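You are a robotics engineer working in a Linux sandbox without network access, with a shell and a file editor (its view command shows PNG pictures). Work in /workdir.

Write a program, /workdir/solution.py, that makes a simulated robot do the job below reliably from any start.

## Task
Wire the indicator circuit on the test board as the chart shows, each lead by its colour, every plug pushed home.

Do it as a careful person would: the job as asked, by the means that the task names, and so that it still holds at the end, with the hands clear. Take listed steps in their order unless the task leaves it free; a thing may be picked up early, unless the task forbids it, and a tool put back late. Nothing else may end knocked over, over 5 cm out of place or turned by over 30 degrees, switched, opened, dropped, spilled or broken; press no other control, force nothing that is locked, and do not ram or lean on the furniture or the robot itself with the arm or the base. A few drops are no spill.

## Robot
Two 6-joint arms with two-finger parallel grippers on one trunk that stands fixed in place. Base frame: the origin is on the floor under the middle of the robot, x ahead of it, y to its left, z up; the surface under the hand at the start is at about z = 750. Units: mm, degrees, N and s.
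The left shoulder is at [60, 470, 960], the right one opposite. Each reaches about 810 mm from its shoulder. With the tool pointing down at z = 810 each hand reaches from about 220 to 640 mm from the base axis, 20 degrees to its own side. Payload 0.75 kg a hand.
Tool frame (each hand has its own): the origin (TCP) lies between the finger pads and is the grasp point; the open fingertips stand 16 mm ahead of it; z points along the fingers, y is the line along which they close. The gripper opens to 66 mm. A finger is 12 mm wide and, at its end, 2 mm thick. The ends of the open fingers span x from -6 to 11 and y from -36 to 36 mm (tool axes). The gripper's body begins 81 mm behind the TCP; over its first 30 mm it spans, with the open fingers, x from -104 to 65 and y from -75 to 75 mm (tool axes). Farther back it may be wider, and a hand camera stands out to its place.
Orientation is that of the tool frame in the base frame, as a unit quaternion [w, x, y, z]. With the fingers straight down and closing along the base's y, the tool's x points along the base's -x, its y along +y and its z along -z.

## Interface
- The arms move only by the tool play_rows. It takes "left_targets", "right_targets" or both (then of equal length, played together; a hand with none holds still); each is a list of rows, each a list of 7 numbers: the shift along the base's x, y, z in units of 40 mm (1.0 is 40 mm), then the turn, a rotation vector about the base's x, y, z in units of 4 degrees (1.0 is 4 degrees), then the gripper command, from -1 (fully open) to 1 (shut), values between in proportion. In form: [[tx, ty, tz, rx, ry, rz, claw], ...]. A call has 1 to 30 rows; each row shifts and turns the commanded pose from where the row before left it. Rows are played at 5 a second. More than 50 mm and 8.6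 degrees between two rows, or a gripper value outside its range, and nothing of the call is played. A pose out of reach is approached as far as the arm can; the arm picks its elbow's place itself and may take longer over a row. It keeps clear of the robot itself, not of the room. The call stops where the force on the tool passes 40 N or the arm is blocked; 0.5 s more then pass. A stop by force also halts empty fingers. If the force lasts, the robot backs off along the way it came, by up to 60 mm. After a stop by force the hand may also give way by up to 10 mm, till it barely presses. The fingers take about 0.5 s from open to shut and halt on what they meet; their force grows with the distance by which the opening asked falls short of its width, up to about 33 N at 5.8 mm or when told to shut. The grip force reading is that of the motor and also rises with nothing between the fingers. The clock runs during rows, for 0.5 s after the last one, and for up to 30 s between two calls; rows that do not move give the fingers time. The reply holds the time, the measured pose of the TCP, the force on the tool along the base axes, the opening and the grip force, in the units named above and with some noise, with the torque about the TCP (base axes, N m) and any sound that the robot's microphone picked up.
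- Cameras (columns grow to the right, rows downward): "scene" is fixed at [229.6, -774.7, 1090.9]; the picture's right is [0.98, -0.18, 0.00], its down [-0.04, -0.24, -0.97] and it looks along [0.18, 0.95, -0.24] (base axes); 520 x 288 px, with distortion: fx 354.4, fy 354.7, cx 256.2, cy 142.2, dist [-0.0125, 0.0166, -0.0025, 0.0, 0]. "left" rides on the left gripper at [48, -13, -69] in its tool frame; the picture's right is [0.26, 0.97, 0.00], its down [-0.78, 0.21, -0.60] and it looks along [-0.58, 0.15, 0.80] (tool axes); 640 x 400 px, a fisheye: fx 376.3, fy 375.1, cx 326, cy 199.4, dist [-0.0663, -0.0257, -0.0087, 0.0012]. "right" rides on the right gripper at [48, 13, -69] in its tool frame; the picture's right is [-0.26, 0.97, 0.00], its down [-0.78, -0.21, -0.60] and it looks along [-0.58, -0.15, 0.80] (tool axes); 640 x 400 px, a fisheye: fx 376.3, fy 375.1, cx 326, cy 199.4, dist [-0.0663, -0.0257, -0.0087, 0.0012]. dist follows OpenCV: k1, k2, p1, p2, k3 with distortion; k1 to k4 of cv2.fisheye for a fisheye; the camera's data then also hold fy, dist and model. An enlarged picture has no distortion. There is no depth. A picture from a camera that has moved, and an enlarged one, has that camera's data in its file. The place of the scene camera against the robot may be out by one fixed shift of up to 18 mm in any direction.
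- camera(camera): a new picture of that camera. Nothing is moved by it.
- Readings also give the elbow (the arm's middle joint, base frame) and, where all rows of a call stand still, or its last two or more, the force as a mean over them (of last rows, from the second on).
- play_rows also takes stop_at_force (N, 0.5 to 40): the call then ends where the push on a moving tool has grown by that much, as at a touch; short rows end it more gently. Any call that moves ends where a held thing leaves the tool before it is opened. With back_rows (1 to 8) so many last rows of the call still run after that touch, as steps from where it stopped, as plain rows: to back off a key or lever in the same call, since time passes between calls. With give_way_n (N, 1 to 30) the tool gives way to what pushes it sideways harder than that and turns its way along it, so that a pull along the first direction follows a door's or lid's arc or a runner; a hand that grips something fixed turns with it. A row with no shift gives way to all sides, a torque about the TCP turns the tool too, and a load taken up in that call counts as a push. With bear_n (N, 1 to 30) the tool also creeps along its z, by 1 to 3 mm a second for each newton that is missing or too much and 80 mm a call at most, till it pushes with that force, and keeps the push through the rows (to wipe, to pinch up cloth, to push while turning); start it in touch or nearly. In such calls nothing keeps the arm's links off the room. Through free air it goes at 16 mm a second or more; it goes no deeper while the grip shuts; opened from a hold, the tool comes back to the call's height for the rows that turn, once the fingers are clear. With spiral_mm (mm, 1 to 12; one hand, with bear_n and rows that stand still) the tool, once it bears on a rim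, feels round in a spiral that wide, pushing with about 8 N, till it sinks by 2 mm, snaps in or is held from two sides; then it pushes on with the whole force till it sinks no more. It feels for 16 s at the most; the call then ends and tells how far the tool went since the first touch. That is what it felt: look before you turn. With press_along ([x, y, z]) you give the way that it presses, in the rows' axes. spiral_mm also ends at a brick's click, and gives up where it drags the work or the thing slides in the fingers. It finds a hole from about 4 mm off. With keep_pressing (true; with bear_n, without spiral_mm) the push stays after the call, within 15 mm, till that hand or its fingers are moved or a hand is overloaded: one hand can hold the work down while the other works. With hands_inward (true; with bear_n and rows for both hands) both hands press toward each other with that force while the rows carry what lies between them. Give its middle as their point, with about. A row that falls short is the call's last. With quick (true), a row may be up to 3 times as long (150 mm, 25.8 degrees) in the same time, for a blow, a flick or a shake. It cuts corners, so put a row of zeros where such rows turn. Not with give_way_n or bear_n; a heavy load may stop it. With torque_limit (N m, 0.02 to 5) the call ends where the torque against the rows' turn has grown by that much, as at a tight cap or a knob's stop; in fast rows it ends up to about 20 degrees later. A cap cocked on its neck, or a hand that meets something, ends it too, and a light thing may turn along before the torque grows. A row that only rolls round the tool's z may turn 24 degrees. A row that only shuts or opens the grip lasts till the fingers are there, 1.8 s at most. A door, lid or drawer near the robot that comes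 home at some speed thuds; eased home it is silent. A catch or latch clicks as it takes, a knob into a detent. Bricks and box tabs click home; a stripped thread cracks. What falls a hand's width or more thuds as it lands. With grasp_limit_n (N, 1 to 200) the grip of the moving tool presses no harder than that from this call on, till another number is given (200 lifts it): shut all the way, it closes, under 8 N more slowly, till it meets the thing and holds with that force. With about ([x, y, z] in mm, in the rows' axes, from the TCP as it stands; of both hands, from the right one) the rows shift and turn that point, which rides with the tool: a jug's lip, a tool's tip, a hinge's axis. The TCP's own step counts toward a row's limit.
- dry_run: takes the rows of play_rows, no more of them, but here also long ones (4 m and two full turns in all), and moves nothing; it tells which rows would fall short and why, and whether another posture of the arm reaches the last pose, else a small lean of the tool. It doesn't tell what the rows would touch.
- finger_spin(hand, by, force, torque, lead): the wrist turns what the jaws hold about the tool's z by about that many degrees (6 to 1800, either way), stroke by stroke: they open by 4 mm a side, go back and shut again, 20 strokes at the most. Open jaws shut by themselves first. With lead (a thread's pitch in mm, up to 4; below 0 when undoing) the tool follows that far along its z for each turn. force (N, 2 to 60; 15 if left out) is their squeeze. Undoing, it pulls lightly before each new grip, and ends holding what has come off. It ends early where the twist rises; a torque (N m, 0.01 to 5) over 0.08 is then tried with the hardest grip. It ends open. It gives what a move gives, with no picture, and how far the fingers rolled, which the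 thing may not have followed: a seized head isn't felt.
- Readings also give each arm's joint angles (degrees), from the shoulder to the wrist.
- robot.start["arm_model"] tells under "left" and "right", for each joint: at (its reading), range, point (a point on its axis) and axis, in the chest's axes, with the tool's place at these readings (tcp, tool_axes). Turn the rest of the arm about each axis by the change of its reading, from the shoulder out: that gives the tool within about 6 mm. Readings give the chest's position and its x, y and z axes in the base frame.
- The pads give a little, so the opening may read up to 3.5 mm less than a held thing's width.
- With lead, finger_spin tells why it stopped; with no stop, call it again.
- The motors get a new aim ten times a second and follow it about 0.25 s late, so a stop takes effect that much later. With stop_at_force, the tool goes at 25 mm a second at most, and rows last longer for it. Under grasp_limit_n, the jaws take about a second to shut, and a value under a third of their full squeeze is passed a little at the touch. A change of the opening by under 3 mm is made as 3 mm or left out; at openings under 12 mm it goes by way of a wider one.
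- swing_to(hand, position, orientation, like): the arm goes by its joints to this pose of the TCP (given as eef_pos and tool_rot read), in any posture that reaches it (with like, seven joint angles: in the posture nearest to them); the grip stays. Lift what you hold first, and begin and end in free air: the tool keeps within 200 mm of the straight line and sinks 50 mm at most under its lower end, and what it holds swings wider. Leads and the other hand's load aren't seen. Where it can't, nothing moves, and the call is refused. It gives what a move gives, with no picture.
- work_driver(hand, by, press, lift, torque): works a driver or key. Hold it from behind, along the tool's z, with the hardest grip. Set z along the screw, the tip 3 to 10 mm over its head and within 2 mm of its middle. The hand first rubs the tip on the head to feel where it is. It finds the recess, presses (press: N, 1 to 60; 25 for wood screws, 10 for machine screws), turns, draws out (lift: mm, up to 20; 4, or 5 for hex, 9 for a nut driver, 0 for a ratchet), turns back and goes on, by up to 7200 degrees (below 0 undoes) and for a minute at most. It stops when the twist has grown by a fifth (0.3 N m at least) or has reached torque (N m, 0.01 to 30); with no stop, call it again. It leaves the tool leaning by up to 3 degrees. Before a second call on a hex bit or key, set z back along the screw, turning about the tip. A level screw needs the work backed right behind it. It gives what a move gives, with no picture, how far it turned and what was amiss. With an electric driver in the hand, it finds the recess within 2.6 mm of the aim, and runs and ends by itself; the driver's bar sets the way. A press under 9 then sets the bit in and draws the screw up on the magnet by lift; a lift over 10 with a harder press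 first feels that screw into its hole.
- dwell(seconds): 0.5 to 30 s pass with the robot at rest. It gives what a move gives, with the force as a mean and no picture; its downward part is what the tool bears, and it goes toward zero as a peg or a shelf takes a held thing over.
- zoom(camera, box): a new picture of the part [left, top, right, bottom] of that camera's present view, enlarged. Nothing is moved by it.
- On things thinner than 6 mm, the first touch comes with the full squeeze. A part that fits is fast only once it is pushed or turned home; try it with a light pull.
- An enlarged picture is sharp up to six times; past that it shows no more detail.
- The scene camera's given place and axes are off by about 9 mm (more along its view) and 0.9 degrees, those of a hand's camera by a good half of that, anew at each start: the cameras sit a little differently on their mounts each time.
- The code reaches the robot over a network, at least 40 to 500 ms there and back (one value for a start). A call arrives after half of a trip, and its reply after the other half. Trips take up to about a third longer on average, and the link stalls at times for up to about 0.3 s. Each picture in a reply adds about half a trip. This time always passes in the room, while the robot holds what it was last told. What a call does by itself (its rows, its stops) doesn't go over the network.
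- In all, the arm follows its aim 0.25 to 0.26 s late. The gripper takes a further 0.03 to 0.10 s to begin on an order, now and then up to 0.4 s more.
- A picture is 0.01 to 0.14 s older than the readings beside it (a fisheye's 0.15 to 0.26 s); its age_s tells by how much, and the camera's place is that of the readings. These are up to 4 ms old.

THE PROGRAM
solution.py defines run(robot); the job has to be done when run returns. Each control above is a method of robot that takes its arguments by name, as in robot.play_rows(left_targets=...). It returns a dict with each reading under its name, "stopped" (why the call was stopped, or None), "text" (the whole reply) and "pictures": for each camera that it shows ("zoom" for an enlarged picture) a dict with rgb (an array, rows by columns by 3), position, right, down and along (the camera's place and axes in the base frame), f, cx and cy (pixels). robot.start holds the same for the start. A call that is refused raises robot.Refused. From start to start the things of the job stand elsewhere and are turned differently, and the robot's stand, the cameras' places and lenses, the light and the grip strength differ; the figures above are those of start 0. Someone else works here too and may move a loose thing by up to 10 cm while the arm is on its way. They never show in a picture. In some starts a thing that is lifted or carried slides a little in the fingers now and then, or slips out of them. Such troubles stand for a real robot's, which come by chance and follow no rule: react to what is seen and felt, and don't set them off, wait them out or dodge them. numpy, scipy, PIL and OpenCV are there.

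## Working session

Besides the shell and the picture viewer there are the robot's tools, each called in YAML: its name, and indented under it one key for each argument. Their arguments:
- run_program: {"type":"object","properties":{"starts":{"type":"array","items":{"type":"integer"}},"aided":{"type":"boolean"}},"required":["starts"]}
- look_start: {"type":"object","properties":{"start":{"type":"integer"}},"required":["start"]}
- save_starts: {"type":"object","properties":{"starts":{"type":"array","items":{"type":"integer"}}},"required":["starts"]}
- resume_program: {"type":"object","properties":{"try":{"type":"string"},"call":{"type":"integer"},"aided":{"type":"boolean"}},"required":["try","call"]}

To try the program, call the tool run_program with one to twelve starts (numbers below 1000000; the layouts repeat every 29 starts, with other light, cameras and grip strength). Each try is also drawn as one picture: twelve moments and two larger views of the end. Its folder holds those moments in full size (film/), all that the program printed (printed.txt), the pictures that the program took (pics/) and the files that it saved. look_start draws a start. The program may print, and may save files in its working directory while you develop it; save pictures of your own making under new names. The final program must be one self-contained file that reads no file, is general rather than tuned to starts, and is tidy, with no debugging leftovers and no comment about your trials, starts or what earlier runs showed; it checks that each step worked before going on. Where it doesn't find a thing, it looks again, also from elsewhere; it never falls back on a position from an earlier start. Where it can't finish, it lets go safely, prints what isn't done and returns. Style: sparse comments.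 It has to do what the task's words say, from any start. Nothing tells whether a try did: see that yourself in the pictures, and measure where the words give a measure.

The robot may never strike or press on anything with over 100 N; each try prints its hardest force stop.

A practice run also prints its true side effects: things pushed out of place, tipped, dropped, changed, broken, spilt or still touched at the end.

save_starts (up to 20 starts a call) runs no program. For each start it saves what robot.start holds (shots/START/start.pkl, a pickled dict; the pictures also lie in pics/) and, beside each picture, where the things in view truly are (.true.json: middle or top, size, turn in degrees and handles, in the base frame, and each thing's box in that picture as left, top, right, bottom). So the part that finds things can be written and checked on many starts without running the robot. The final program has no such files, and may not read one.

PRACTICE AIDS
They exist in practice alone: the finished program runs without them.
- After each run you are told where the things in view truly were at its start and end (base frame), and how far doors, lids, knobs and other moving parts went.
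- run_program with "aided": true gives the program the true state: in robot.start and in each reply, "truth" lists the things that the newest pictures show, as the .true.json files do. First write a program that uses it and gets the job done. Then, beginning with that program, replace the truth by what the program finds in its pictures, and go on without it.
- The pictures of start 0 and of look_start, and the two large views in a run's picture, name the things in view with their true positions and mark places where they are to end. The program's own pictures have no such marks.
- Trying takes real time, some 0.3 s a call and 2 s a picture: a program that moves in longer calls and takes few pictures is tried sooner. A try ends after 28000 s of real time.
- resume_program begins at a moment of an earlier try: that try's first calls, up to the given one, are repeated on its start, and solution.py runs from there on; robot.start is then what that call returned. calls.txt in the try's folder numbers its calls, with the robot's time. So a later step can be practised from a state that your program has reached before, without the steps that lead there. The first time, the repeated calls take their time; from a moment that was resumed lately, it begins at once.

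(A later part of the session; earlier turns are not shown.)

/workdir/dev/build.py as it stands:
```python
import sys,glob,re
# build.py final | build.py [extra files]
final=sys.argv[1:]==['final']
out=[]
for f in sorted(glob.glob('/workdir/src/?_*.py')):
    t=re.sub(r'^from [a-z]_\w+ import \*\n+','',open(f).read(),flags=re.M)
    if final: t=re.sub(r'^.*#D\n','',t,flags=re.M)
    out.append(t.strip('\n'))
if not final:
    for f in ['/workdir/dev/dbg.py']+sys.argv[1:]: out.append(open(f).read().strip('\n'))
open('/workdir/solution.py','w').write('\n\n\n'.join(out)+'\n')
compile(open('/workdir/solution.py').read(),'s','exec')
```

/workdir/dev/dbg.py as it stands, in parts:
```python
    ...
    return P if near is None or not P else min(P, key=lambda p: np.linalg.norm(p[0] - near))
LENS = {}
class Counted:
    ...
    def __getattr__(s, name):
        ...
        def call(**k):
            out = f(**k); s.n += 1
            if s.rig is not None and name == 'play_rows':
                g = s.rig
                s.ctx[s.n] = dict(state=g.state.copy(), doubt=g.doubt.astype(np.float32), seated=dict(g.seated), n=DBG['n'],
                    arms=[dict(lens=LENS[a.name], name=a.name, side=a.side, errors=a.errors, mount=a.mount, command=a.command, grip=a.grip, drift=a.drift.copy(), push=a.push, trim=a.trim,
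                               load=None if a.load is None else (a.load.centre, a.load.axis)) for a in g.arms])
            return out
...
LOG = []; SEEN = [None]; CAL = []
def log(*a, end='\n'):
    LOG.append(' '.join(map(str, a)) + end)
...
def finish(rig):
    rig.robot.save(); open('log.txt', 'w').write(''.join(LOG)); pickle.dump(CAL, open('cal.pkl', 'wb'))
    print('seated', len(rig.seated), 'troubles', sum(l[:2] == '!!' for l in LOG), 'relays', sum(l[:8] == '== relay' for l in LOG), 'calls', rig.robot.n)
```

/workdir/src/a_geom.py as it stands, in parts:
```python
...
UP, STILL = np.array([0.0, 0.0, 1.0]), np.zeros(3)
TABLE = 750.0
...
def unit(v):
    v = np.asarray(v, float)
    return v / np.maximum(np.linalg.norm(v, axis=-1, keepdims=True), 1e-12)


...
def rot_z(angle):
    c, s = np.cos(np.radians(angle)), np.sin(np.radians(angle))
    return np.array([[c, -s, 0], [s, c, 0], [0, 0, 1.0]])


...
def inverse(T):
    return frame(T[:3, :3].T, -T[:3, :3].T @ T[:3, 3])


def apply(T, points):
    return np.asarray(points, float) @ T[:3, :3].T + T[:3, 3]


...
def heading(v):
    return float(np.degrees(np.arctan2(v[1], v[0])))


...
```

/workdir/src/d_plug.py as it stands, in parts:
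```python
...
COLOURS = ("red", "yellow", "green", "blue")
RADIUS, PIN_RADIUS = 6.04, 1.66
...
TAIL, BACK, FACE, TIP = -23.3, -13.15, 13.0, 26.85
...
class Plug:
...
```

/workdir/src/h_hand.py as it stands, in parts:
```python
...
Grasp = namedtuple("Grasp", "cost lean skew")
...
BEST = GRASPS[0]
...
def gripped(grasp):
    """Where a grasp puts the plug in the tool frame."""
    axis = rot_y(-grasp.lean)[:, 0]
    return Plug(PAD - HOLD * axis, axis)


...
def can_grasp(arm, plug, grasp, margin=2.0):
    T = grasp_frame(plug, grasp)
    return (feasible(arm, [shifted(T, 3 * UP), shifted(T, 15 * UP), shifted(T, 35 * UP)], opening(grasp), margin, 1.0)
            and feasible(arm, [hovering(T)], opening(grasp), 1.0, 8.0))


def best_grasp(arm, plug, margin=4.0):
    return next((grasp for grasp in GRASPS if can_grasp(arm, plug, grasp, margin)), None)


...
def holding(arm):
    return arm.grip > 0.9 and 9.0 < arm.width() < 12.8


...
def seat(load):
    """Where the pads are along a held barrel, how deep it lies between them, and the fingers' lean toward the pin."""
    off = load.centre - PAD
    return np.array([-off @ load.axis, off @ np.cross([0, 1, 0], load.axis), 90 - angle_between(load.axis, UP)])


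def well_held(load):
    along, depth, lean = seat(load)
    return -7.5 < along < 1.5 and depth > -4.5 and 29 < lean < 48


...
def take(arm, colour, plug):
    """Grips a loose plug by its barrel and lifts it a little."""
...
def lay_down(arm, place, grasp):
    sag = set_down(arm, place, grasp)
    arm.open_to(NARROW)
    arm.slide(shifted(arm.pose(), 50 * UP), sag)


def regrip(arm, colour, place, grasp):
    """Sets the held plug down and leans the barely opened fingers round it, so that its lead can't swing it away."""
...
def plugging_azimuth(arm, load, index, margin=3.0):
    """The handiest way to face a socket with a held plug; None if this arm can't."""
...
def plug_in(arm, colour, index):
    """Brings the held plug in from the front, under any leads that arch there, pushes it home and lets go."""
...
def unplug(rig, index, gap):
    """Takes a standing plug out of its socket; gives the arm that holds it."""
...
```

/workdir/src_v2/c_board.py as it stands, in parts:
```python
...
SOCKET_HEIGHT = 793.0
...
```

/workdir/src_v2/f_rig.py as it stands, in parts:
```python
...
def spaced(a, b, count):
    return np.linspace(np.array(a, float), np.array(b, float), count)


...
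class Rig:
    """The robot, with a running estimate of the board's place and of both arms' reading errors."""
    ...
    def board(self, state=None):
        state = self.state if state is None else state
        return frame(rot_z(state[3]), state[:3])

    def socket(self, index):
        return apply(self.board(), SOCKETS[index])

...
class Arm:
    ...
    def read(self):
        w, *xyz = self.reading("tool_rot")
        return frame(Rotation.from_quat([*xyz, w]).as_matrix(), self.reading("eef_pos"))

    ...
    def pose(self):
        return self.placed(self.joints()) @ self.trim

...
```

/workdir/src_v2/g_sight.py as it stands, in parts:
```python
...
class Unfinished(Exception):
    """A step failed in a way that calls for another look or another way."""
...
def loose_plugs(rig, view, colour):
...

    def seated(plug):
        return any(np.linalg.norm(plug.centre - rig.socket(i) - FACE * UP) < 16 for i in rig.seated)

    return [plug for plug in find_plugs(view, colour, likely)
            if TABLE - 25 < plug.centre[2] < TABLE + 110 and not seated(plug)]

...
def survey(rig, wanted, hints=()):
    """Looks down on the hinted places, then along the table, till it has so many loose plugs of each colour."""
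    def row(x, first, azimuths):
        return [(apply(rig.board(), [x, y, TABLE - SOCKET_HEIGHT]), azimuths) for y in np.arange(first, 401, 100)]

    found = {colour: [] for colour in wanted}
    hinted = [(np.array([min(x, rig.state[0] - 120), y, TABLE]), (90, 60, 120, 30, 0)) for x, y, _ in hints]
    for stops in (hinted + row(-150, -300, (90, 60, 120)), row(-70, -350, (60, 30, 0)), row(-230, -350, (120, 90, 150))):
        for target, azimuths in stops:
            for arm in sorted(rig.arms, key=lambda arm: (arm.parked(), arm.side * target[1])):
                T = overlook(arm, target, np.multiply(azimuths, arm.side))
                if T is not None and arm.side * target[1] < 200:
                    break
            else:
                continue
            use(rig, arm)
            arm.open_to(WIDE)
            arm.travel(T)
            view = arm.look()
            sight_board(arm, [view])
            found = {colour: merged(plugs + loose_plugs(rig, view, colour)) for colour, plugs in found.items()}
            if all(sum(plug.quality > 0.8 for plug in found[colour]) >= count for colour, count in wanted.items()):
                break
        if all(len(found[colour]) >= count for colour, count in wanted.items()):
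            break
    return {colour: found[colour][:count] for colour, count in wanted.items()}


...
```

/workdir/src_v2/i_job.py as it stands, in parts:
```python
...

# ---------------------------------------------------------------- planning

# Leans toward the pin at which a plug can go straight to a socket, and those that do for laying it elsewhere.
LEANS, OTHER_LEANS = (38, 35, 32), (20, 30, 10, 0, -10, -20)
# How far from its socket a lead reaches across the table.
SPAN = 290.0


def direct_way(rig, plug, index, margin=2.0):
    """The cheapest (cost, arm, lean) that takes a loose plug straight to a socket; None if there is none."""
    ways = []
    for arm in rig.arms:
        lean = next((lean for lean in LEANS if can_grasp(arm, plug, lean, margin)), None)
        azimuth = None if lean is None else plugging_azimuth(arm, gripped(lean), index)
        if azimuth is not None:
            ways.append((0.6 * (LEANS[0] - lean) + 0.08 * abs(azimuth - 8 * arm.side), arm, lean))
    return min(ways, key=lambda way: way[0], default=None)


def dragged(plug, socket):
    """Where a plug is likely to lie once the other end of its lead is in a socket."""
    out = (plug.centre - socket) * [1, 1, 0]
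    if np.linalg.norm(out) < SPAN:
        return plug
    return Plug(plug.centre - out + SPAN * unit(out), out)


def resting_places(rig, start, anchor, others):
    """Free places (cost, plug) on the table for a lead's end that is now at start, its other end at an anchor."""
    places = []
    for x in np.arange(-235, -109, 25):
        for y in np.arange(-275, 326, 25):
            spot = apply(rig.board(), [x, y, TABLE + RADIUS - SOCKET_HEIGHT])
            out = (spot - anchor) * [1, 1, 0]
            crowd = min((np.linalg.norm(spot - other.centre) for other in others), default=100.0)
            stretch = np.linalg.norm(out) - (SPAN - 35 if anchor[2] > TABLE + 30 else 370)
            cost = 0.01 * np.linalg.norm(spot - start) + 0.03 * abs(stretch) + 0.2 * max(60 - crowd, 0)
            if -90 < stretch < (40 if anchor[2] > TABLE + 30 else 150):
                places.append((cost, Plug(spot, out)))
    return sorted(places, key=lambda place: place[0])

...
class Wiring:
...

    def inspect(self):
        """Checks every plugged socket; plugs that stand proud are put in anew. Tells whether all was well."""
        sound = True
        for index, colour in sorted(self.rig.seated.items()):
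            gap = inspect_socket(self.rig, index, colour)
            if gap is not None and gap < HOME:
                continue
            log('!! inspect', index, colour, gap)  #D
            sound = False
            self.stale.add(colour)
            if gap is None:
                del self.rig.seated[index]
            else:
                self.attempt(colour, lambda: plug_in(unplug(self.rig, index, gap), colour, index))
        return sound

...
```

```bash
cd /workdir && python3 - <<'E'
s=open('src/i_job.py').read()
a=s.index('# ---------------------------------------------------------------- planning'); b=s.index('    def inspect(self):')
new='''# ---------------------------------------------------------------- planning

# How far across the table a lead reaches from its socket, and from its other plug.
SPAN, LENGTH = 290.0, 370.0
# Costs, on the grasps' scale, of a plug that has to change hands and of one that can't be taken.
RELAY, STUCK = 9.0, 25.0


def way_for(rig, plug, index):
    """The cost of taking a loose plug to a socket, and the arm that begins; None if neither can."""
    ways = [(STUCK, None)]
    for arm in rig.arms:
        grasp = best_grasp(arm, plug)
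        if grasp is not None:
            azimuth = plugging_azimuth(arm, gripped(BEST), index)
            ways.append((grasp.cost + (RELAY if azimuth is None else 0.08 * abs(azimuth - 8 * arm.side)), arm))
    return min(ways, key=lambda way: way[0])


def swung(plug, angle):
    return Plug(plug.centre, rot_z(angle) @ plug.axis)


def dragged(plug, socket):
    """How a plug is likely to lie once the other end of its lead is in a socket."""
    out = (plug.centre - socket) * [1, 1, 0]
    if np.linalg.norm(out) < SPAN:
        return Plug(plug.centre, plug.axis + unit(out))
    return Plug(plug.centre - out + SPAN * unit(out), out)


def sequel_cost(rig, other, socket, index):
    """What it means for a lead's other plug, bound for a second socket, if the first goes into this one."""
    span = np.linalg.norm((other.centre - socket)[:2])
    left = dragged(other, socket)
    return (way_for(rig, left, index)[0] + 0.04 * max(210 - span, 0) + 0.01 * max(span - SPAN, 0)
            + 0.2 * max(apply(inverse(rig.board()), left.centre)[0] + 85, 0))


def resting_places(rig, start, anchor, reach, clutter, turns=(0,)):
    """Places (cost, plug) on the table for a plug that is now at start, at about a reach from its lead's other end."""
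    places = []
    for x in np.arange(-220, -99, 20):
        for y in np.arange(-240, 341, 20):
            spot = apply(rig.board(), [x, y, TABLE + RADIUS - SOCKET_HEIGHT])
            out = (spot - anchor) * [1, 1, 0]
            stretch = np.linalg.norm(out) - reach
            if -(90 if reach < SPAN else 200) < stretch < (35 if reach < SPAN else 150):
                crowding = sum(weight * max(room - np.linalg.norm((spot - point)[:2]), 0) for point, room, weight in clutter)
                cost = 0.01 * np.linalg.norm(spot - start) + 0.02 * abs(stretch) + crowding
                places += [(cost + (turned / 40) ** 2, swung(Plug(spot, out), turned)) for turned in turns]
    return sorted(places, key=lambda place: place[0])


def laying_grasp(arm, place):
    """The grasp in which an arm can lay its plug at a place, as nearly flat as may be; None if it can't."""
    grasps = [Grasp(abs(extra) / 12, seat(arm.load)[2] + extra, 0) for extra in (0, -12, 12, -24)]
    return next((grasp for grasp in grasps if can_grasp(arm, place, grasp)), None)


class Wiring:
    """Works through the chart lead by lead, looking again after whatever goes amiss."""

    def __init__(self, rig, chart):
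        self.rig, self.chart = rig, chart
        self.loose = survey(rig, {colour: 2 for colour in chart})
        self.stale = {colour for colour, plugs in self.loose.items() if len(plugs) < 2}
        self.setbacks = dict.fromkeys(chart, 0)
        self.missed = []

    def free(self, colour):
        return [index for index in self.chart[colour] if index not in self.rig.seated]

    def next_colour(self):
        """A begun lead first, then the one nearest to the board; a lead that gives trouble waits."""
        def rank(colour):
            depth = np.mean([plug.centre[0] for plug in self.loose[colour]] or [0.0])
            return self.setbacks[colour] // 3, len(self.free(colour)), -depth

        return min((c for c in self.chart if self.free(c) and self.setbacks[c] < 9), key=rank, default=None)

    def places(self, arm, colour, turns=(0,), pull=0.0, shunned=()):
        """Where the plug that an arm holds may be laid; with a pull, so that a loose other end is drawn along."""
        rig, start = self.rig, arm.pose()[:3, 3]
        clutter = [(spot, 45, 0.2) for spot in shunned]
        for other, plugs in self.loose.items():
            if other != colour and self.free(other):
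                ends = [plug.centre for plug in plugs]
                clutter += [(end, 60, 0.2) for end in ends]
                clutter += [(point, 40, 0.03) for point in (spaced(*ends, 11)[1:-1] if len(ends) == 2 else ())]
        ends = [(rig.socket(index), SPAN - 30) for index in self.chart[colour] if index in rig.seated]
        ends += [(plug.centre, LENGTH + pull) for plug in self.loose[colour]]
        anchor, reach = ends[0] if ends else (apply(rig.board(), [0, 0, 0]), LENGTH + pull)
        return resting_places(rig, start, anchor, reach, clutter, turns)

    def put_down(self, arm, colour, pull=0.0):
        """Lays the plug that an arm holds where it can best be taken to a socket, however it swings."""
        best = None
        for cost, place in self.places(arm, colour, pull=pull):
            if best is not None and cost > best[0] - 1:
                break
            grasp = laying_grasp(arm, place)
            if grasp is not None:
                cost += grasp.cost + min(np.mean([way_for(self.rig, swung(place, angle), index)[0] for angle in (-30, 30)])
                                         for index in self.free(colour))
                if best is None or cost < best[0]:
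                    best = cost, place, grasp
        if best is None:
            raise Unfinished(f"there is no place to lay a {colour} plug")
        log('== put down', colour, arm.name, best[1].centre.round(), round(heading(best[1].axis)), round(best[0], 1), self.rig.robot.n)  #D
        lay_down(arm, *best[1:])
        self.loose[colour].append(best[1])

    def make_ready(self, arm, colour):
        """Regrips the held plug on the table till it sits in the fingers as plugging in needs it."""
        tried = []
        while not well_held(arm.load) and len(tried) < 3:
            places = self.places(arm, colour, range(-75, 76, 15), shunned=tried)
            place = next((p for _, p in places if can_grasp(arm, p, BEST, 5.0) and laying_grasp(arm, p)), None)
            if place is None:
                return
            log('== regrip', colour, place.centre.round(), round(heading(place.axis)), self.rig.robot.n)  #D
            tried.append(place.centre)
            regrip(arm, colour, place, laying_grasp(arm, place))

    def moves(self, colour):
        """Ways (cost, plug, socket, arm) to go on with a lead; a plug that was missed before counts against them."""
        rig, free, plugs = self.rig, self.free(colour), self.loose[colour]
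        for plug in plugs:
            misses = sum(np.linalg.norm(plug.centre - spot) < 25 for spot in self.missed)
            for index in free:
                cost, arm = way_for(rig, plug, index)
                cost += sum(sequel_cost(rig, other, rig.socket(index), sum(free) - index) for other in plugs if other is not plug)
                if arm is not None and misses < 3:
                    yield cost + 6 * misses, plug, index, arm

    def advance(self, colour):
        """One move with a lead: an end into its socket, or to a handier place, or out again to free the other."""
        rig, free = self.rig, self.free(colour)
        if colour in self.stale:
            self.loose[colour] = survey(rig, {colour: len(free)}, [plug.centre for plug in self.loose[colour]])[colour]
        self.stale.add(colour)
        plugs = self.loose[colour]
        log('plugs', colour, [(p.centre.round().tolist(), round(heading(p.axis)), round(float(p.quality), 2)) for p in plugs])  #D
        cost, plug, index, arm = min(self.moves(colour), key=lambda move: move[0], default=(None,) * 4)
        if plug is None:
            if len(free) == 2:
                raise Unfinished(f"no {colour} plug can be reached")
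            log('== unplug', colour, rig.robot.n)  #D
            self.setbacks[colour] += 1
            self.loose[colour] = plugs
            return self.put_down(unplug(rig, sum(self.chart[colour]) - free[0], 0.0), colour, pull=150)
        log('==', colour, plug.centre.round(), round(heading(plug.axis)), index, arm.name, round(cost, 1), rig.robot.n)  #D
        stuck = len(plugs) < len(free) or cost > STUCK
        self.missed.append(plug.centre)
        plugs.remove(plug)
        try:
            take(arm, colour, plug)
        except (Unfinished, Stopped):
            plugs += [] if holding(arm) else [plug]
            raise
        self.missed.pop()
        if stuck or plugging_azimuth(arm, gripped(BEST), index) is None:
            self.setbacks[colour] += 0.5
            return self.put_down(arm, colour, 120 * stuck)
        self.make_ready(arm, colour)
        self.loose[colour] = [dragged(other, rig.socket(index)) for other in plugs]
        plug_in(arm, colour, index)

'''
s=s[:a]+new+s[b:]
s=s.replace("            self.loose[colour] = plugs\n","")
open('src/i_job.py','w').write(s)
s=open('src/g_sight.py').read()
s=s.replace('''    def seated(plug):
        return any(np.linalg.norm(plug.centre - rig.socket(i) - FACE * UP) < 16 for i in rig.seated)
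''','''    def seated(plug):
        sight = unit(plug.centre - view.pose[:3, 3])
        return any(np.linalg.norm(np.cross(rig.socket(i) + FACE * UP - plug.centre, sight)) < 15
                   for i, other in rig.seated.items() if other == colour)
''')
s=s.replace("for y in np.arange(first, 401, 100)]","for y in np.arange(first, 401, 100)]")
s=s.replace("for stops in (hinted + row(-150, -300, (90, 60, 120)), row(-70, -350, (60, 30, 0)), row(-230, -350, (120, 90, 150))):","for stops in (hinted + row(-150, -300, (90, 60, 120)), row(-70, -250, (60, 30, 0)), row(-230, -250, (120, 90, 150))):")
open('src/g_sight.py','w').write(s)
s=open('dev/dbg.py').read()
s=s.replace("            out = f(**k); s.n += 1\n","            if s.n == CAP: s.n += 1; log('!! cap'); raise s.Refused('cap')\n            out = f(**k); s.n += 1\n").replace("LENS = {}","LENS = {}; CAP = 1150")
s=s.replace("sum(l[:8] == '== relay' for l in LOG)","sum(l[:6] == '== put' for l in LOG), 'regrips', sum(l[:9] == '== regrip' for l in LOG)")
open('dev/dbg.py','w').write(s)
E
cat > dev/plan.py <<'E'
from util import *; from i_job import *; import time, pickle
L=pickle.load(open('/workdir/dev/L.pkl','rb'))
class R: start=pickle.load(open('/workdir/shots/0/start.pkl','rb'))
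chart=dict(red=[0,4],green=[1,3],blue=[2,7],yellow=[5,6])
for s in map(int,sys.argv[1:]) if sys.argv[1:] else L:
    rig=Rig(R); by=min((-30,20,68,-80,-125),key=lambda y:abs(y-L[s]['board'][1])); rig.state[:2]=523,by
    W=Wiring.__new__(Wiring); W.rig,W.chart,W.missed=rig,chart,[]; W.loose={c:[Plug([p[0],p[1],756],[a[0],a[1],0]) for p,a in P] for c,P in L[s]['plugs'].items()}
    out=[]; t=time.time()
    for c in COLOURS:
        m=min(W.moves(c),key=lambda m:m[0],default=None)
        out.append(f"{c[0]}:"+('none' if m is None else f"{m[0]:.0f} {'L' if m[1] is W.loose[c][0] else 'R'}{m[2]}{m[3].name[0]} {best_grasp(m[3],m[1])[1:]}"))
    print(s,by,' | '.join(out),round(time.time()-t,1))
E
cd dev && python3 plan.py
```

```text
0 -30 r:0 R4r (38, 0) | y:0 L5r (38, 0) | g:0 R3r (38, 0) | b:6 L2l (38, 0) 0.7
1 20 r:0 R4r (38, 0) | y:3 L5l (38, 0) | g:0 R3r (38, 0) | b:4 L2l (38, -10) 0.5
2 68 r:0 L0l (38, 0) | y:0 L5l (38, 0) | g:0 L3l (38, 0) | b:3 L2l (38, 0) 0.6
3 20 r:1 L0l (38, 0) | y:2 L5l (38, 0) | g:2 R3r (38, 0) | b:3 L2l (38, 0) 0.7
4 -30 r:0 R4r (38, 0) | y:0 L5r (38, 0) | g:0 R1l (38, 0) | b:2 R7r (38, 0) 0.6
5 -30 r:5 R4r (38, 10) | y:2 R6r (38, 0) | g:0 R3r (38, 0) | b:33 R7r (38, 0) 0.8
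6 -30 r:1 L0l (38, 0) | y:0 L5r (38, 0) | g:1 R3r (38, 0) | b:1 L2r (38, -10) 0.6
7 -30 r:4 L0l (20, 0) | y:2 R6r (38, 0) | g:1 R3r (38, 0) | b:3 R7r (38, 10) 0.7
8 -30 r:none | y:2 L5l (38, 0) | g:3 L3l (38, -10) | b:1 L2l (38, 0) 0.9
9 -30 r:1 R0l (38, 0) | y:0 L5r (38, 0) | g:0 R3r (38, 0) | b:1 L2r (38, 0) 0.6
10 -30 r:0 L0l (38, 0) | y:0 L5r (38, 0) | g:0 R3r (38, 0) | b:10 R7r (10, 0) 0.7
11 20 r:6 R4r (38, 10) | y:0 L5l (38, 0) | g:0 R3r (38, 0) | b:3 L2l (38, 0) 0.7
12 -30 r:0 R4r (38, 0) | y:0 L6r (38, 0) | g:1 R3r (38, 0) | b:3 L2l (38, -10) 0.6
13 -30 r:0 R4r (38, 0) | y:2 R6r (38, 0) | g:0 R3r (38, 0) | b:5 L2l (38, -10) 0.6
14 68 r:1 R4l (38, 0) | y:1 L5l (38, 0) | g:0 R3l (38, 0) | b:9 L2l (38, 0) 0.7
15 -30 r:33 R4r (38, 0) | y:0 L5r (38, 0) | g:0 R3r (38, 0) | b:25 L7l (38, 0) 0.9
16 -30 r:0 L0l (38, 0) | y:0 L5r (38, 0) | g:0 R3r (38, 0) | b:4 L2l (38, 0) 0.6
17 -80 r:2 L0l (38, 0) | y:0 L5r (38, 0) | g:34 L1l (38, -20) | b:0 L2r (38, 0) 0.8
18 -80 r:3 R4r (38, 0) | y:0 L5r (38, 0) | g:1 R1r (38, 0) | b:2 L2l (38, 0) 0.8
19 -30 r:0 R4r (38, 0) | y:2 L5l (38, 0) | g:21 R1r (38, 0) | b:7 L2l (38, 0) 1.0
20 -30 r:1 R4l (38, 0) | y:0 L5r (38, 0) | g:0 R3r (38, 0) | b:2 R7r (38, 0) 0.8
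21 -30 r:1 R4r (38, 0) | y:0 L5r (38, 0) | g:3 L3r (38, 0) | b:0 L2l (38, 0) 0.8
22 -125 r:5 L0l (10, -10) | y:0 L5r (38, 0) | g:0 L1l (38, 0) | b:26 L7l (20, 0) 1.1
23 -30 r:1 R4l (38, 0) | y:3 R6r (38, 0) | g:0 R3r (38, 0) | b:34 R7r (38, 0) 0.9
24 -125 r:1 L4r (38, 0) | y:0 L5r (38, 0) | g:0 L3r (38, 0) | b:33 L2r (38, -10) 1.0
25 -30 r:8 R4r (38, 0) | y:0 L5r (38, 0) | g:1 R3r (38, 0) | b:6 R7r (20, 0) 0.9
26 -80 r:2 R4r (38, 0) | y:0 L5r (38, 0) | g:31 L3r (38, 0) | b:1 L2r (38, 0) 0.9
27 68 r:35 R4l (38, 20) | y:1 R6r (38, 0) | g:0 R3l (38, 0) | b:5 L2l (38, 0) 1.0
28 -80 r:2 L0l (38, 0) | y:1 L5r (38, 0) | g:0 R3r (38, 0) | b:1 L2r (38, 0) 0.8
```

```bash
cd /workdir && echo "CAP = 260" > dev/cap.py && python3 dev/build.py dev/cap.py && python3 -m pyflakes solution.py 2>/dev/null | head
```

```text
(no output)
```

run_program:
  starts: [1,4,5,7]
  aided: true

```text
start 1: the program ran to its end; ended at 425 s after 264 calls; force stops 0; side effects: none; picture: runs/031_start1/film.png
truly, at the start (base frame, mm): red lead middle [390.0, 57.0, 753.0]; red plug middle [377.0, 237.0, 756.0], turned 11.0 degrees; red plug middle [373.0, -121.0, 756.0], turned -8.0 degrees; yellow lead middle [343.0, 132.0, 753.0]; yellow plug middle [368.0, 311.0, 756.0], turned -5.0 degrees; yellow plug middle [290.0, -39.0, 756.0], turned -22.0 degrees; blue lead middle [441.0, -25.0, 753.0]; blue plug middle [416.0, 153.0, 756.0], turned 11.0 degrees; blue plug middle [436.0, -205.0, 756.0], turned -6.0 degrees; green lead middle [331.0, -25.0, 754.0]; green plug middle [301.0, 154.0, 756.0], turned 5.0 degrees; green plug middle [289.0, -204.0, 756.0], turned -3.0 degrees
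truly, at the end (base frame, mm): red lead middle [390.0, 55.0, 753.0]; red plug middle [380.0, 233.0, 756.0], turned 7.0 degrees; red plug middle [373.0, -121.0, 756.0], turned -8.0 degrees; yellow lead middle [343.0, 132.0, 753.0]; yellow plug middle [368.0, 311.0, 756.0], turned -5.0 degrees; yellow plug middle [290.0, -39.0, 756.0], turned -21.0 degrees; blue lead middle [497.0, -17.0, 813.0]; blue plug middle [523.0, 100.0, 804.0], turned -13.0 degrees; blue plug middle [427.0, -160.0, 756.0], turned -55.0 degrees; green lead middle [331.0, -25.0, 754.0]; green plug middle [301.0, 154.0, 756.0], turned 5.0 degrees; green plug middle [289.0, -204.0, 756.0], turned -3.0 degrees
Stopped early: cap.
Not done: red in socket 1, red in socket 5, yellow in socket 6, yellow in socket 7, green in socket 2, green in socket 4, blue in socket 8 (counted from the left)
seated 1 troubles 5 relays 1 regrips 0 calls 265

start 4: the program ran to its end; ended at 462 s after 267 calls; force stops 0; side effects: none; picture: runs/031_start4/film.png
truly, at the start (base frame, mm): red lead middle [401.0, -7.0, 753.0]; red plug middle [386.0, 172.0, 756.0], turned 9.0 degrees; red plug middle [386.0, -186.0, 756.0], turned -7.0 degrees; yellow lead middle [298.0, -75.0, 753.0]; yellow plug middle [288.0, 105.0, 756.0], turned 6.0 degrees; yellow plug middle [292.0, -253.0, 756.0], turned -5.0 degrees; blue lead middle [452.0, -73.0, 753.0]; blue plug middle [429.0, 106.0, 756.0], turned 10.0 degrees; blue plug middle [446.0, -252.0, 756.0], turned -6.0 degrees; green lead middle [323.0, 18.0, 753.0]; green plug middle [288.0, 193.0, 756.0], turned 16.0 degrees; green plug middle [329.0, -162.0, 756.0], turned 0.0 degrees
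truly, at the end (base frame, mm): red lead middle [400.0, -8.0, 753.0]; red plug middle [387.0, 172.0, 756.0], turned 10.0 degrees; red plug middle [386.0, -186.0, 756.0], turned -8.0 degrees; yellow lead middle [298.0, -75.0, 753.0]; yellow plug middle [288.0, 105.0, 756.0], turned 6.0 degrees; yellow plug middle [292.0, -253.0, 756.0], turned -5.0 degrees; blue lead middle [551.0, -93.0, 827.0]; blue plug middle [526.0, 67.0, 799.0], turned 39.0 degrees; blue plug middle [523.0, -222.0, 804.0], turned 16.0 degrees; green lead middle [323.0, 18.0, 753.0]; green plug middle [288.0, 193.0, 756.0], turned 16.0 degrees; green plug middle [329.0, -162.0, 756.0], turned 0.0 degrees
Stopped early: cap.
Not done: red in socket 1, red in socket 5, yellow in socket 6, yellow in socket 7, green in socket 2, green in socket 4, blue in socket 3 (counted from the left)
seated 1 troubles 3 relays 0 regrips 0 calls 268

start 5: the program ran to its end; ended at 450 s after 263 calls; force stops 0; side effects: none; picture: runs/031_start5/film.png
truly, at the start (base frame, mm): red lead middle [454.0, 7.0, 754.0]; red plug middle [453.0, 190.0, 756.0], turned 2.0 degrees; red plug middle [456.0, -168.0, 756.0], turned 0.0 degrees; yellow lead middle [344.0, -8.0, 753.0]; yellow plug middle [374.0, 168.0, 756.0], turned -6.0 degrees; yellow plug middle [287.0, -178.0, 756.0], turned -20.0 degrees; blue lead middle [433.0, -79.0, 753.0]; blue plug middle [469.0, 95.0, 756.0], turned -4.0 degrees; blue plug middle [402.0, -256.0, 756.0], turned -17.0 degrees; green lead middle [342.0, -18.0, 754.0]; green plug middle [299.0, 160.0, 756.0], turned -177.0 degrees; green plug middle [357.0, -197.0, 756.0], turned -177.0 degrees
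truly, at the end (base frame, mm): red lead middle [517.0, 45.0, 830.0]; red plug middle [523.0, 162.0, 804.0], turned -19.0 degrees; red plug middle [523.0, -62.0, 804.0], turned 18.0 degrees; yellow lead middle [344.0, -8.0, 753.0]; yellow plug middle [374.0, 168.0, 756.0], turned -6.0 degrees; yellow plug middle [287.0, -178.0, 756.0], turned -20.0 degrees; blue lead middle [464.0, -75.0, 776.0]; blue plug middle [475.0, 93.0, 760.0], turned 164.0 degrees; blue plug middle [425.0, -249.0, 756.0], turned 163.0 degrees; green lead middle [342.0, -18.0, 754.0]; green plug middle [299.0, 160.0, 756.0], turned -177.0 degrees; green plug middle [357.0, -197.0, 756.0], turned -177.0 degrees
Stopped early: cap.
Not done: yellow in socket 6, yellow in socket 7, green in socket 2, green in socket 4, blue in socket 3, blue in socket 8 (counted from the left)
seated 2 troubles 4 relays 0 regrips 1 calls 264

start 7: the program ran to its end; ended at 468 s after 266 calls; force stops 0; side effects: none; picture: runs/031_start7/film.png
truly, at the start (base frame, mm): red lead middle [447.0, 65.0, 753.0]; red plug middle [494.0, 240.0, 756.0], turned -9.0 degrees; red plug middle [396.0, -105.0, 756.0], turned -20.0 degrees; yellow lead middle [293.0, 42.0, 753.0]; yellow plug middle [282.0, 222.0, 756.0], turned 6.0 degrees; yellow plug middle [276.0, -136.0, 756.0], turned -9.0 degrees; blue lead middle [406.0, 50.0, 753.0]; blue plug middle [342.0, 218.0, 756.0], turned 24.0 degrees; blue plug middle [442.0, -126.0, 756.0], turned 7.0 degrees; green lead middle [364.0, -67.0, 753.0]; green plug middle [323.0, 107.0, 756.0], turned 16.0 degrees; green plug middle [382.0, -246.0, 756.0], turned 4.0 degrees
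truly, at the end (base frame, mm): red lead middle [527.0, 35.0, 878.0]; red plug middle [523.0, 162.0, 804.0], turned -20.0 degrees; red plug middle [523.0, -62.0, 804.0], turned -35.0 degrees; yellow lead middle [293.0, 42.0, 753.0]; yellow plug middle [282.0, 222.0, 756.0], turned 6.0 degrees; yellow plug middle [276.0, -136.0, 756.0], turned -9.0 degrees; blue lead middle [499.0, -92.0, 781.0]; blue plug middle [397.0, 46.0, 756.0], turned -156.0 degrees; blue plug middle [517.0, -236.0, 799.0], turned 135.0 degrees; green lead middle [364.0, -67.0, 753.0]; green plug middle [323.0, 107.0, 756.0], turned 16.0 degrees; green plug middle [382.0, -246.0, 756.0], turned 2.0 degrees
truly, parts that move: rear wheel turns from 0 (shut) to 360 (open) degrees: 0 at the start, 0 to 0 on the way, 0 at the end
Stopped early: cap.
Not done: yellow in socket 6, yellow in socket 7, green in socket 2, green in socket 4, blue in socket 3, blue in socket 8 (counted from the left)
seated 2 troubles 2 relays 0 regrips 1 calls 267
```

```bash
cd /workdir; cut -c1-190 runs/031_start1/log.txt | head -150
```

```text
plugs blue [([436.0, -196.0, 754.0], -87, 1.0), ([415.0, 155.0, 757.0], 93, 1.0)]
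== blue [415. 155. 757.] 93 2 left 4.0 28
seen 12 [418.31 156.34 759.01] [-0.05  1.   -0.05] 0.98 (array([416., 153., 756.]), 90)
close 13 [418.36 155.31 759.51] [-0.05  1.    0.01] 1.0
close 14 [418.14 155.41 758.72] [-0.06  1.    0.02] 1.0
close 15 [418.26 155.29 758.66] [-0.05  1.    0.02] 1.0
grasp Grasp(cost=0.591715976331361, lean=38, skew=-10)
touch [11.1  7.   6.2  5.9  5.9] [-6.2, 8.2, 7.7]
down [0.49 0.5  1.98]
held 16 10.9 [-0.7 -2.4 37. ] 0.88 46
18 c50 tip [-68.3   6.1  18.8] mid [-68.9   6.3] load [ 1.7  0.6 13. ] 53.0 0.79 541/629 ([454, 106, 837], 2)
   free [-0.8 -2.2 36.2] 0.83 kept 0.85
20 c53 tip [-1.2 -0.4 11.9] mid [-1.1 -0.3] load [ 1.8  0.6 13. ] 53.1 0.85 272/357 ([521, 100, 830], 1)
   dab [-0.6 -0.4  2.5] [ 0.   0.6 -2.1] [-0.3  0.6 -3.8] [-0.3  0.4 -4.7] [-0.3  0.4 -4.7]
   press [0. 0.] 8 gap 6.6 [-0.4  0.8] [-0.1  0.3  0.1] [4.1, -3.9, 10.1] 
   press [0. 0.] 14 gap 5.8 [0.  0.7] [-0.3  0.4  0.3] [2.5, -2.8, 16.9] 
   press [0. 0.] 14 gap 5.5 [0.1 0.7] [-0.6  0.4  0.5] [1.1, -1.5, 18.9] 
   press [2. 0.] 15 gap -0.4 [-0.2  0.8] [-0.1  2.8  0.6] [-1.6, 1.4, 14.4] 
   press [2. 0.] 14 gap -0.4 [0.1 0.8] [0.1 2.4 0.5] [0.5, -1.4, 19.5] 
   read gap -0.4
22 c65 tip [ -0.7   0.1 -13.8] mid [0.3 0.3] load [ 1.4  0.6 12.8] 53.1 0.71 285/373 ([523, 100, 804], 1)
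stands 24 blue [-0.1  0.2  0.1] 0.98 (array([523., 100., 804.]), 1)
plugs blue [([436.0, -170.0, 754.0], -107, 1.0)]
== blue [ 436. -170.  754.] -107 7 right 1.7 73
seen 26 [ 437.93 -170.19  757.31] [-0.29 -0.95  0.09] 0.96 (array([ 436., -176.,  756.]), 90)
close 27 [ 437.77 -170.31  757.45] [-0.28 -0.96  0.02] 1.0
close 28 [ 437.01 -169.75  757.18] [-0.28 -0.96  0.02] 0.96
close 29 [ 436.94 -169.71  757.06] [-0.29 -0.96  0.02] 0.9
grasp Grasp(cost=1.5917159763313609, lean=34, skew=10)
touch [11.   9.3  8.5  7.   7.   7.1  7.1] [-0.7, -1.9, 10.4]
down [ 0.57 -0.14  3.12]
held 30 11.2 [-2.2 -4.2 31.4] 0.96 92
32 c96 tip [-75.1  -5.   18.9] mid [-74.6  -5.3] load [ 2.2 -0.4 15. ] 59.4 0.89 418/464 ([447, -178, 837], 1)
   free [-2.  -3.5 31. ] 0.92 kept 0.92
34 c99 tip [-2.9 -1.7  8.8] mid [-2.7 -1.8] load [ 2.2 -0.4 15. ] 59.3 0.92 210/230 ([519, -174, 826], 1)
   dab [ 0.3 -0.   3.7] [ 0.5 -0.5 -0.9] [ 0.2 -0.2 -1.4]
   read gap 12.5
36 c105 tip [ 0.1 -0.3 -1.7] mid [-0.3 -0.6] load [ 2.2 -0.5 15.1] 59.3 0.89 226/268 ([522, -173, 816], 3)
   farther -5.7
   dab [0.5 0.5 4. ] [ 0.8 -0.5  1.1] [ 1.  -0.6  1.1]
   dab [ 0.3 -0.1  3.1] [ 1.1 -1.   1. ] [ 1.2 -1.   0.9]
   dab [1.1 0.1 5.2] [ 0.2 -0.4  0.3] [ 0.3 -0.3  0.3]
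   dab [-0.7  1.3  3.4] [-0.9  0.8  1. ] [-1.1  0.3  1. ]
   dab [-0.3  0.9  4.3] [-0.   0.2  1. ] [-0.   0.1  1. ]
   dab [ 0.6 -1.3  3.4] [ 0.8 -0.   1.1] [0.8 0.  1. ]
   dab [ 0.1 -1.5  2.9] [ 0.2  0.2 -0.9] [ 0.2  0.4 -1. ]
!! again 145
38 c149 tip [-45.   -7.7  17.5] mid [-44.4  -7.7] load [ 2.1 -0.5 15.1] 60.8 0.91 307/354 ([478, -180, 835], 0)
   free [-1.9 -3.8 28.4] 0.82 kept 0.82
40 c152 tip [-2.8  1.5 11.5] mid [-2.7  1.4] load [ 2.2 -0.5 15.1] 60.9 0.82 195/216 ([519, -171, 829], 1)
   dab [-0.   0.3  3.5] [ 0.2 -0.3 -1.6] [ 0.5 -0.2 -3.4] [ 0.5 -0.2 -3.8]
   read gap 10.1
42 c159 tip [ 0.2 -0.2 -3.8] mid [ 0.1 -0.5] load [ 2.2 -0.6 15.1] 60.9 0.91 220/267 ([522, -172, 814], 2)
   farther -13.1
   dab [ 0.1 -0.8  3.5] [0.8 1.4 1.4] [0.9 1.3 1.4]
   dab [ 0.7 -0.2  3.7] [0.5 0.  1.3] [ 0.6 -0.   1.3]
   dab [ 1.9 -1.5  4.4] [ 1.3 -1.1  1.4] [ 1.3 -1.   1.4]
   dab [-0.5  0.   3.1] [0.1 1.6 1.2] [0.3 1.8 1.2]
   dab [-0.5  1.1  3.7] [-0.2  1.8  1.4] [-0.2  1.7  1.4]
   dab [-0.3 -0.1  3.1] [-0.3 -0.2  1.3] [-0.2 -0.2  1.2]
   dab [ 0.3 -0.3  4.2] [0.4 1.2 0.4] [ 0.3  0.3 -0.7]
!! again 199
44 c203 tip [-46.2  -6.9  17.4] mid [-45.2  -7. ] load [ 2.2 -0.5 14.8] 62.6 0.84 329/356 ([477, -179, 835], 1)
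   free [-1.7 -3.7 26.8] 0.78 kept 0.78
46 c206 tip [-2.5  1.7 11.5] mid [-2.5  1.8] load [ 2.2 -0.5 14.9] 62.7 0.78 181/205 ([519, -170, 829], 2)
   dab [-0.7  0.2  3.1] [-0.7 -0.4 -0.3] [-0.5 -0.5 -0.4]
   read gap 13.4
48 c212 tip [-0.7 -0.8 -0.7] mid [-0.8 -0.5] load [ 2.3 -0.6 14.9] 62.7 0.81 209/262 ([521, -172, 817], 2)
   farther -2.6
   dab [-0.6  0.1  3.2] [0.7 0.  0.4] [0.9 0.1 0.4]
   dab [-0.  -0.3  2.8] [0.9 0.3 0.8] [1.3 0.1 0.7]
   dab [ 1.2 -1.   4.9] [-0.6 -0.4 -1.3] [-0.3 -0.  -2.5] [-0.4  0.1 -2.5]
   dab [-0.8  0.4  2.9] [-1.2  1.8  0.7] [-1.1  2.2  0.7]
   dab [0.8 0.7 3.8] [ 0.6 -0.6  0.7] [ 0.6 -0.5  0.6]
   dab [0.4 0.3 3.5] [ 0.  -0.4  0.8] [ 0.2 -0.4  0.8]
   dab [ 1.2 -1.1  5.2] [ 0.1 -0.1 -0.1] [ 0.4 -0.2 -0.3]
!! again 252
!! blue a blue plug would not go into its socket 254
== put down blue right [ 426. -155.  756.] -111 3.3 256
!! cap
```

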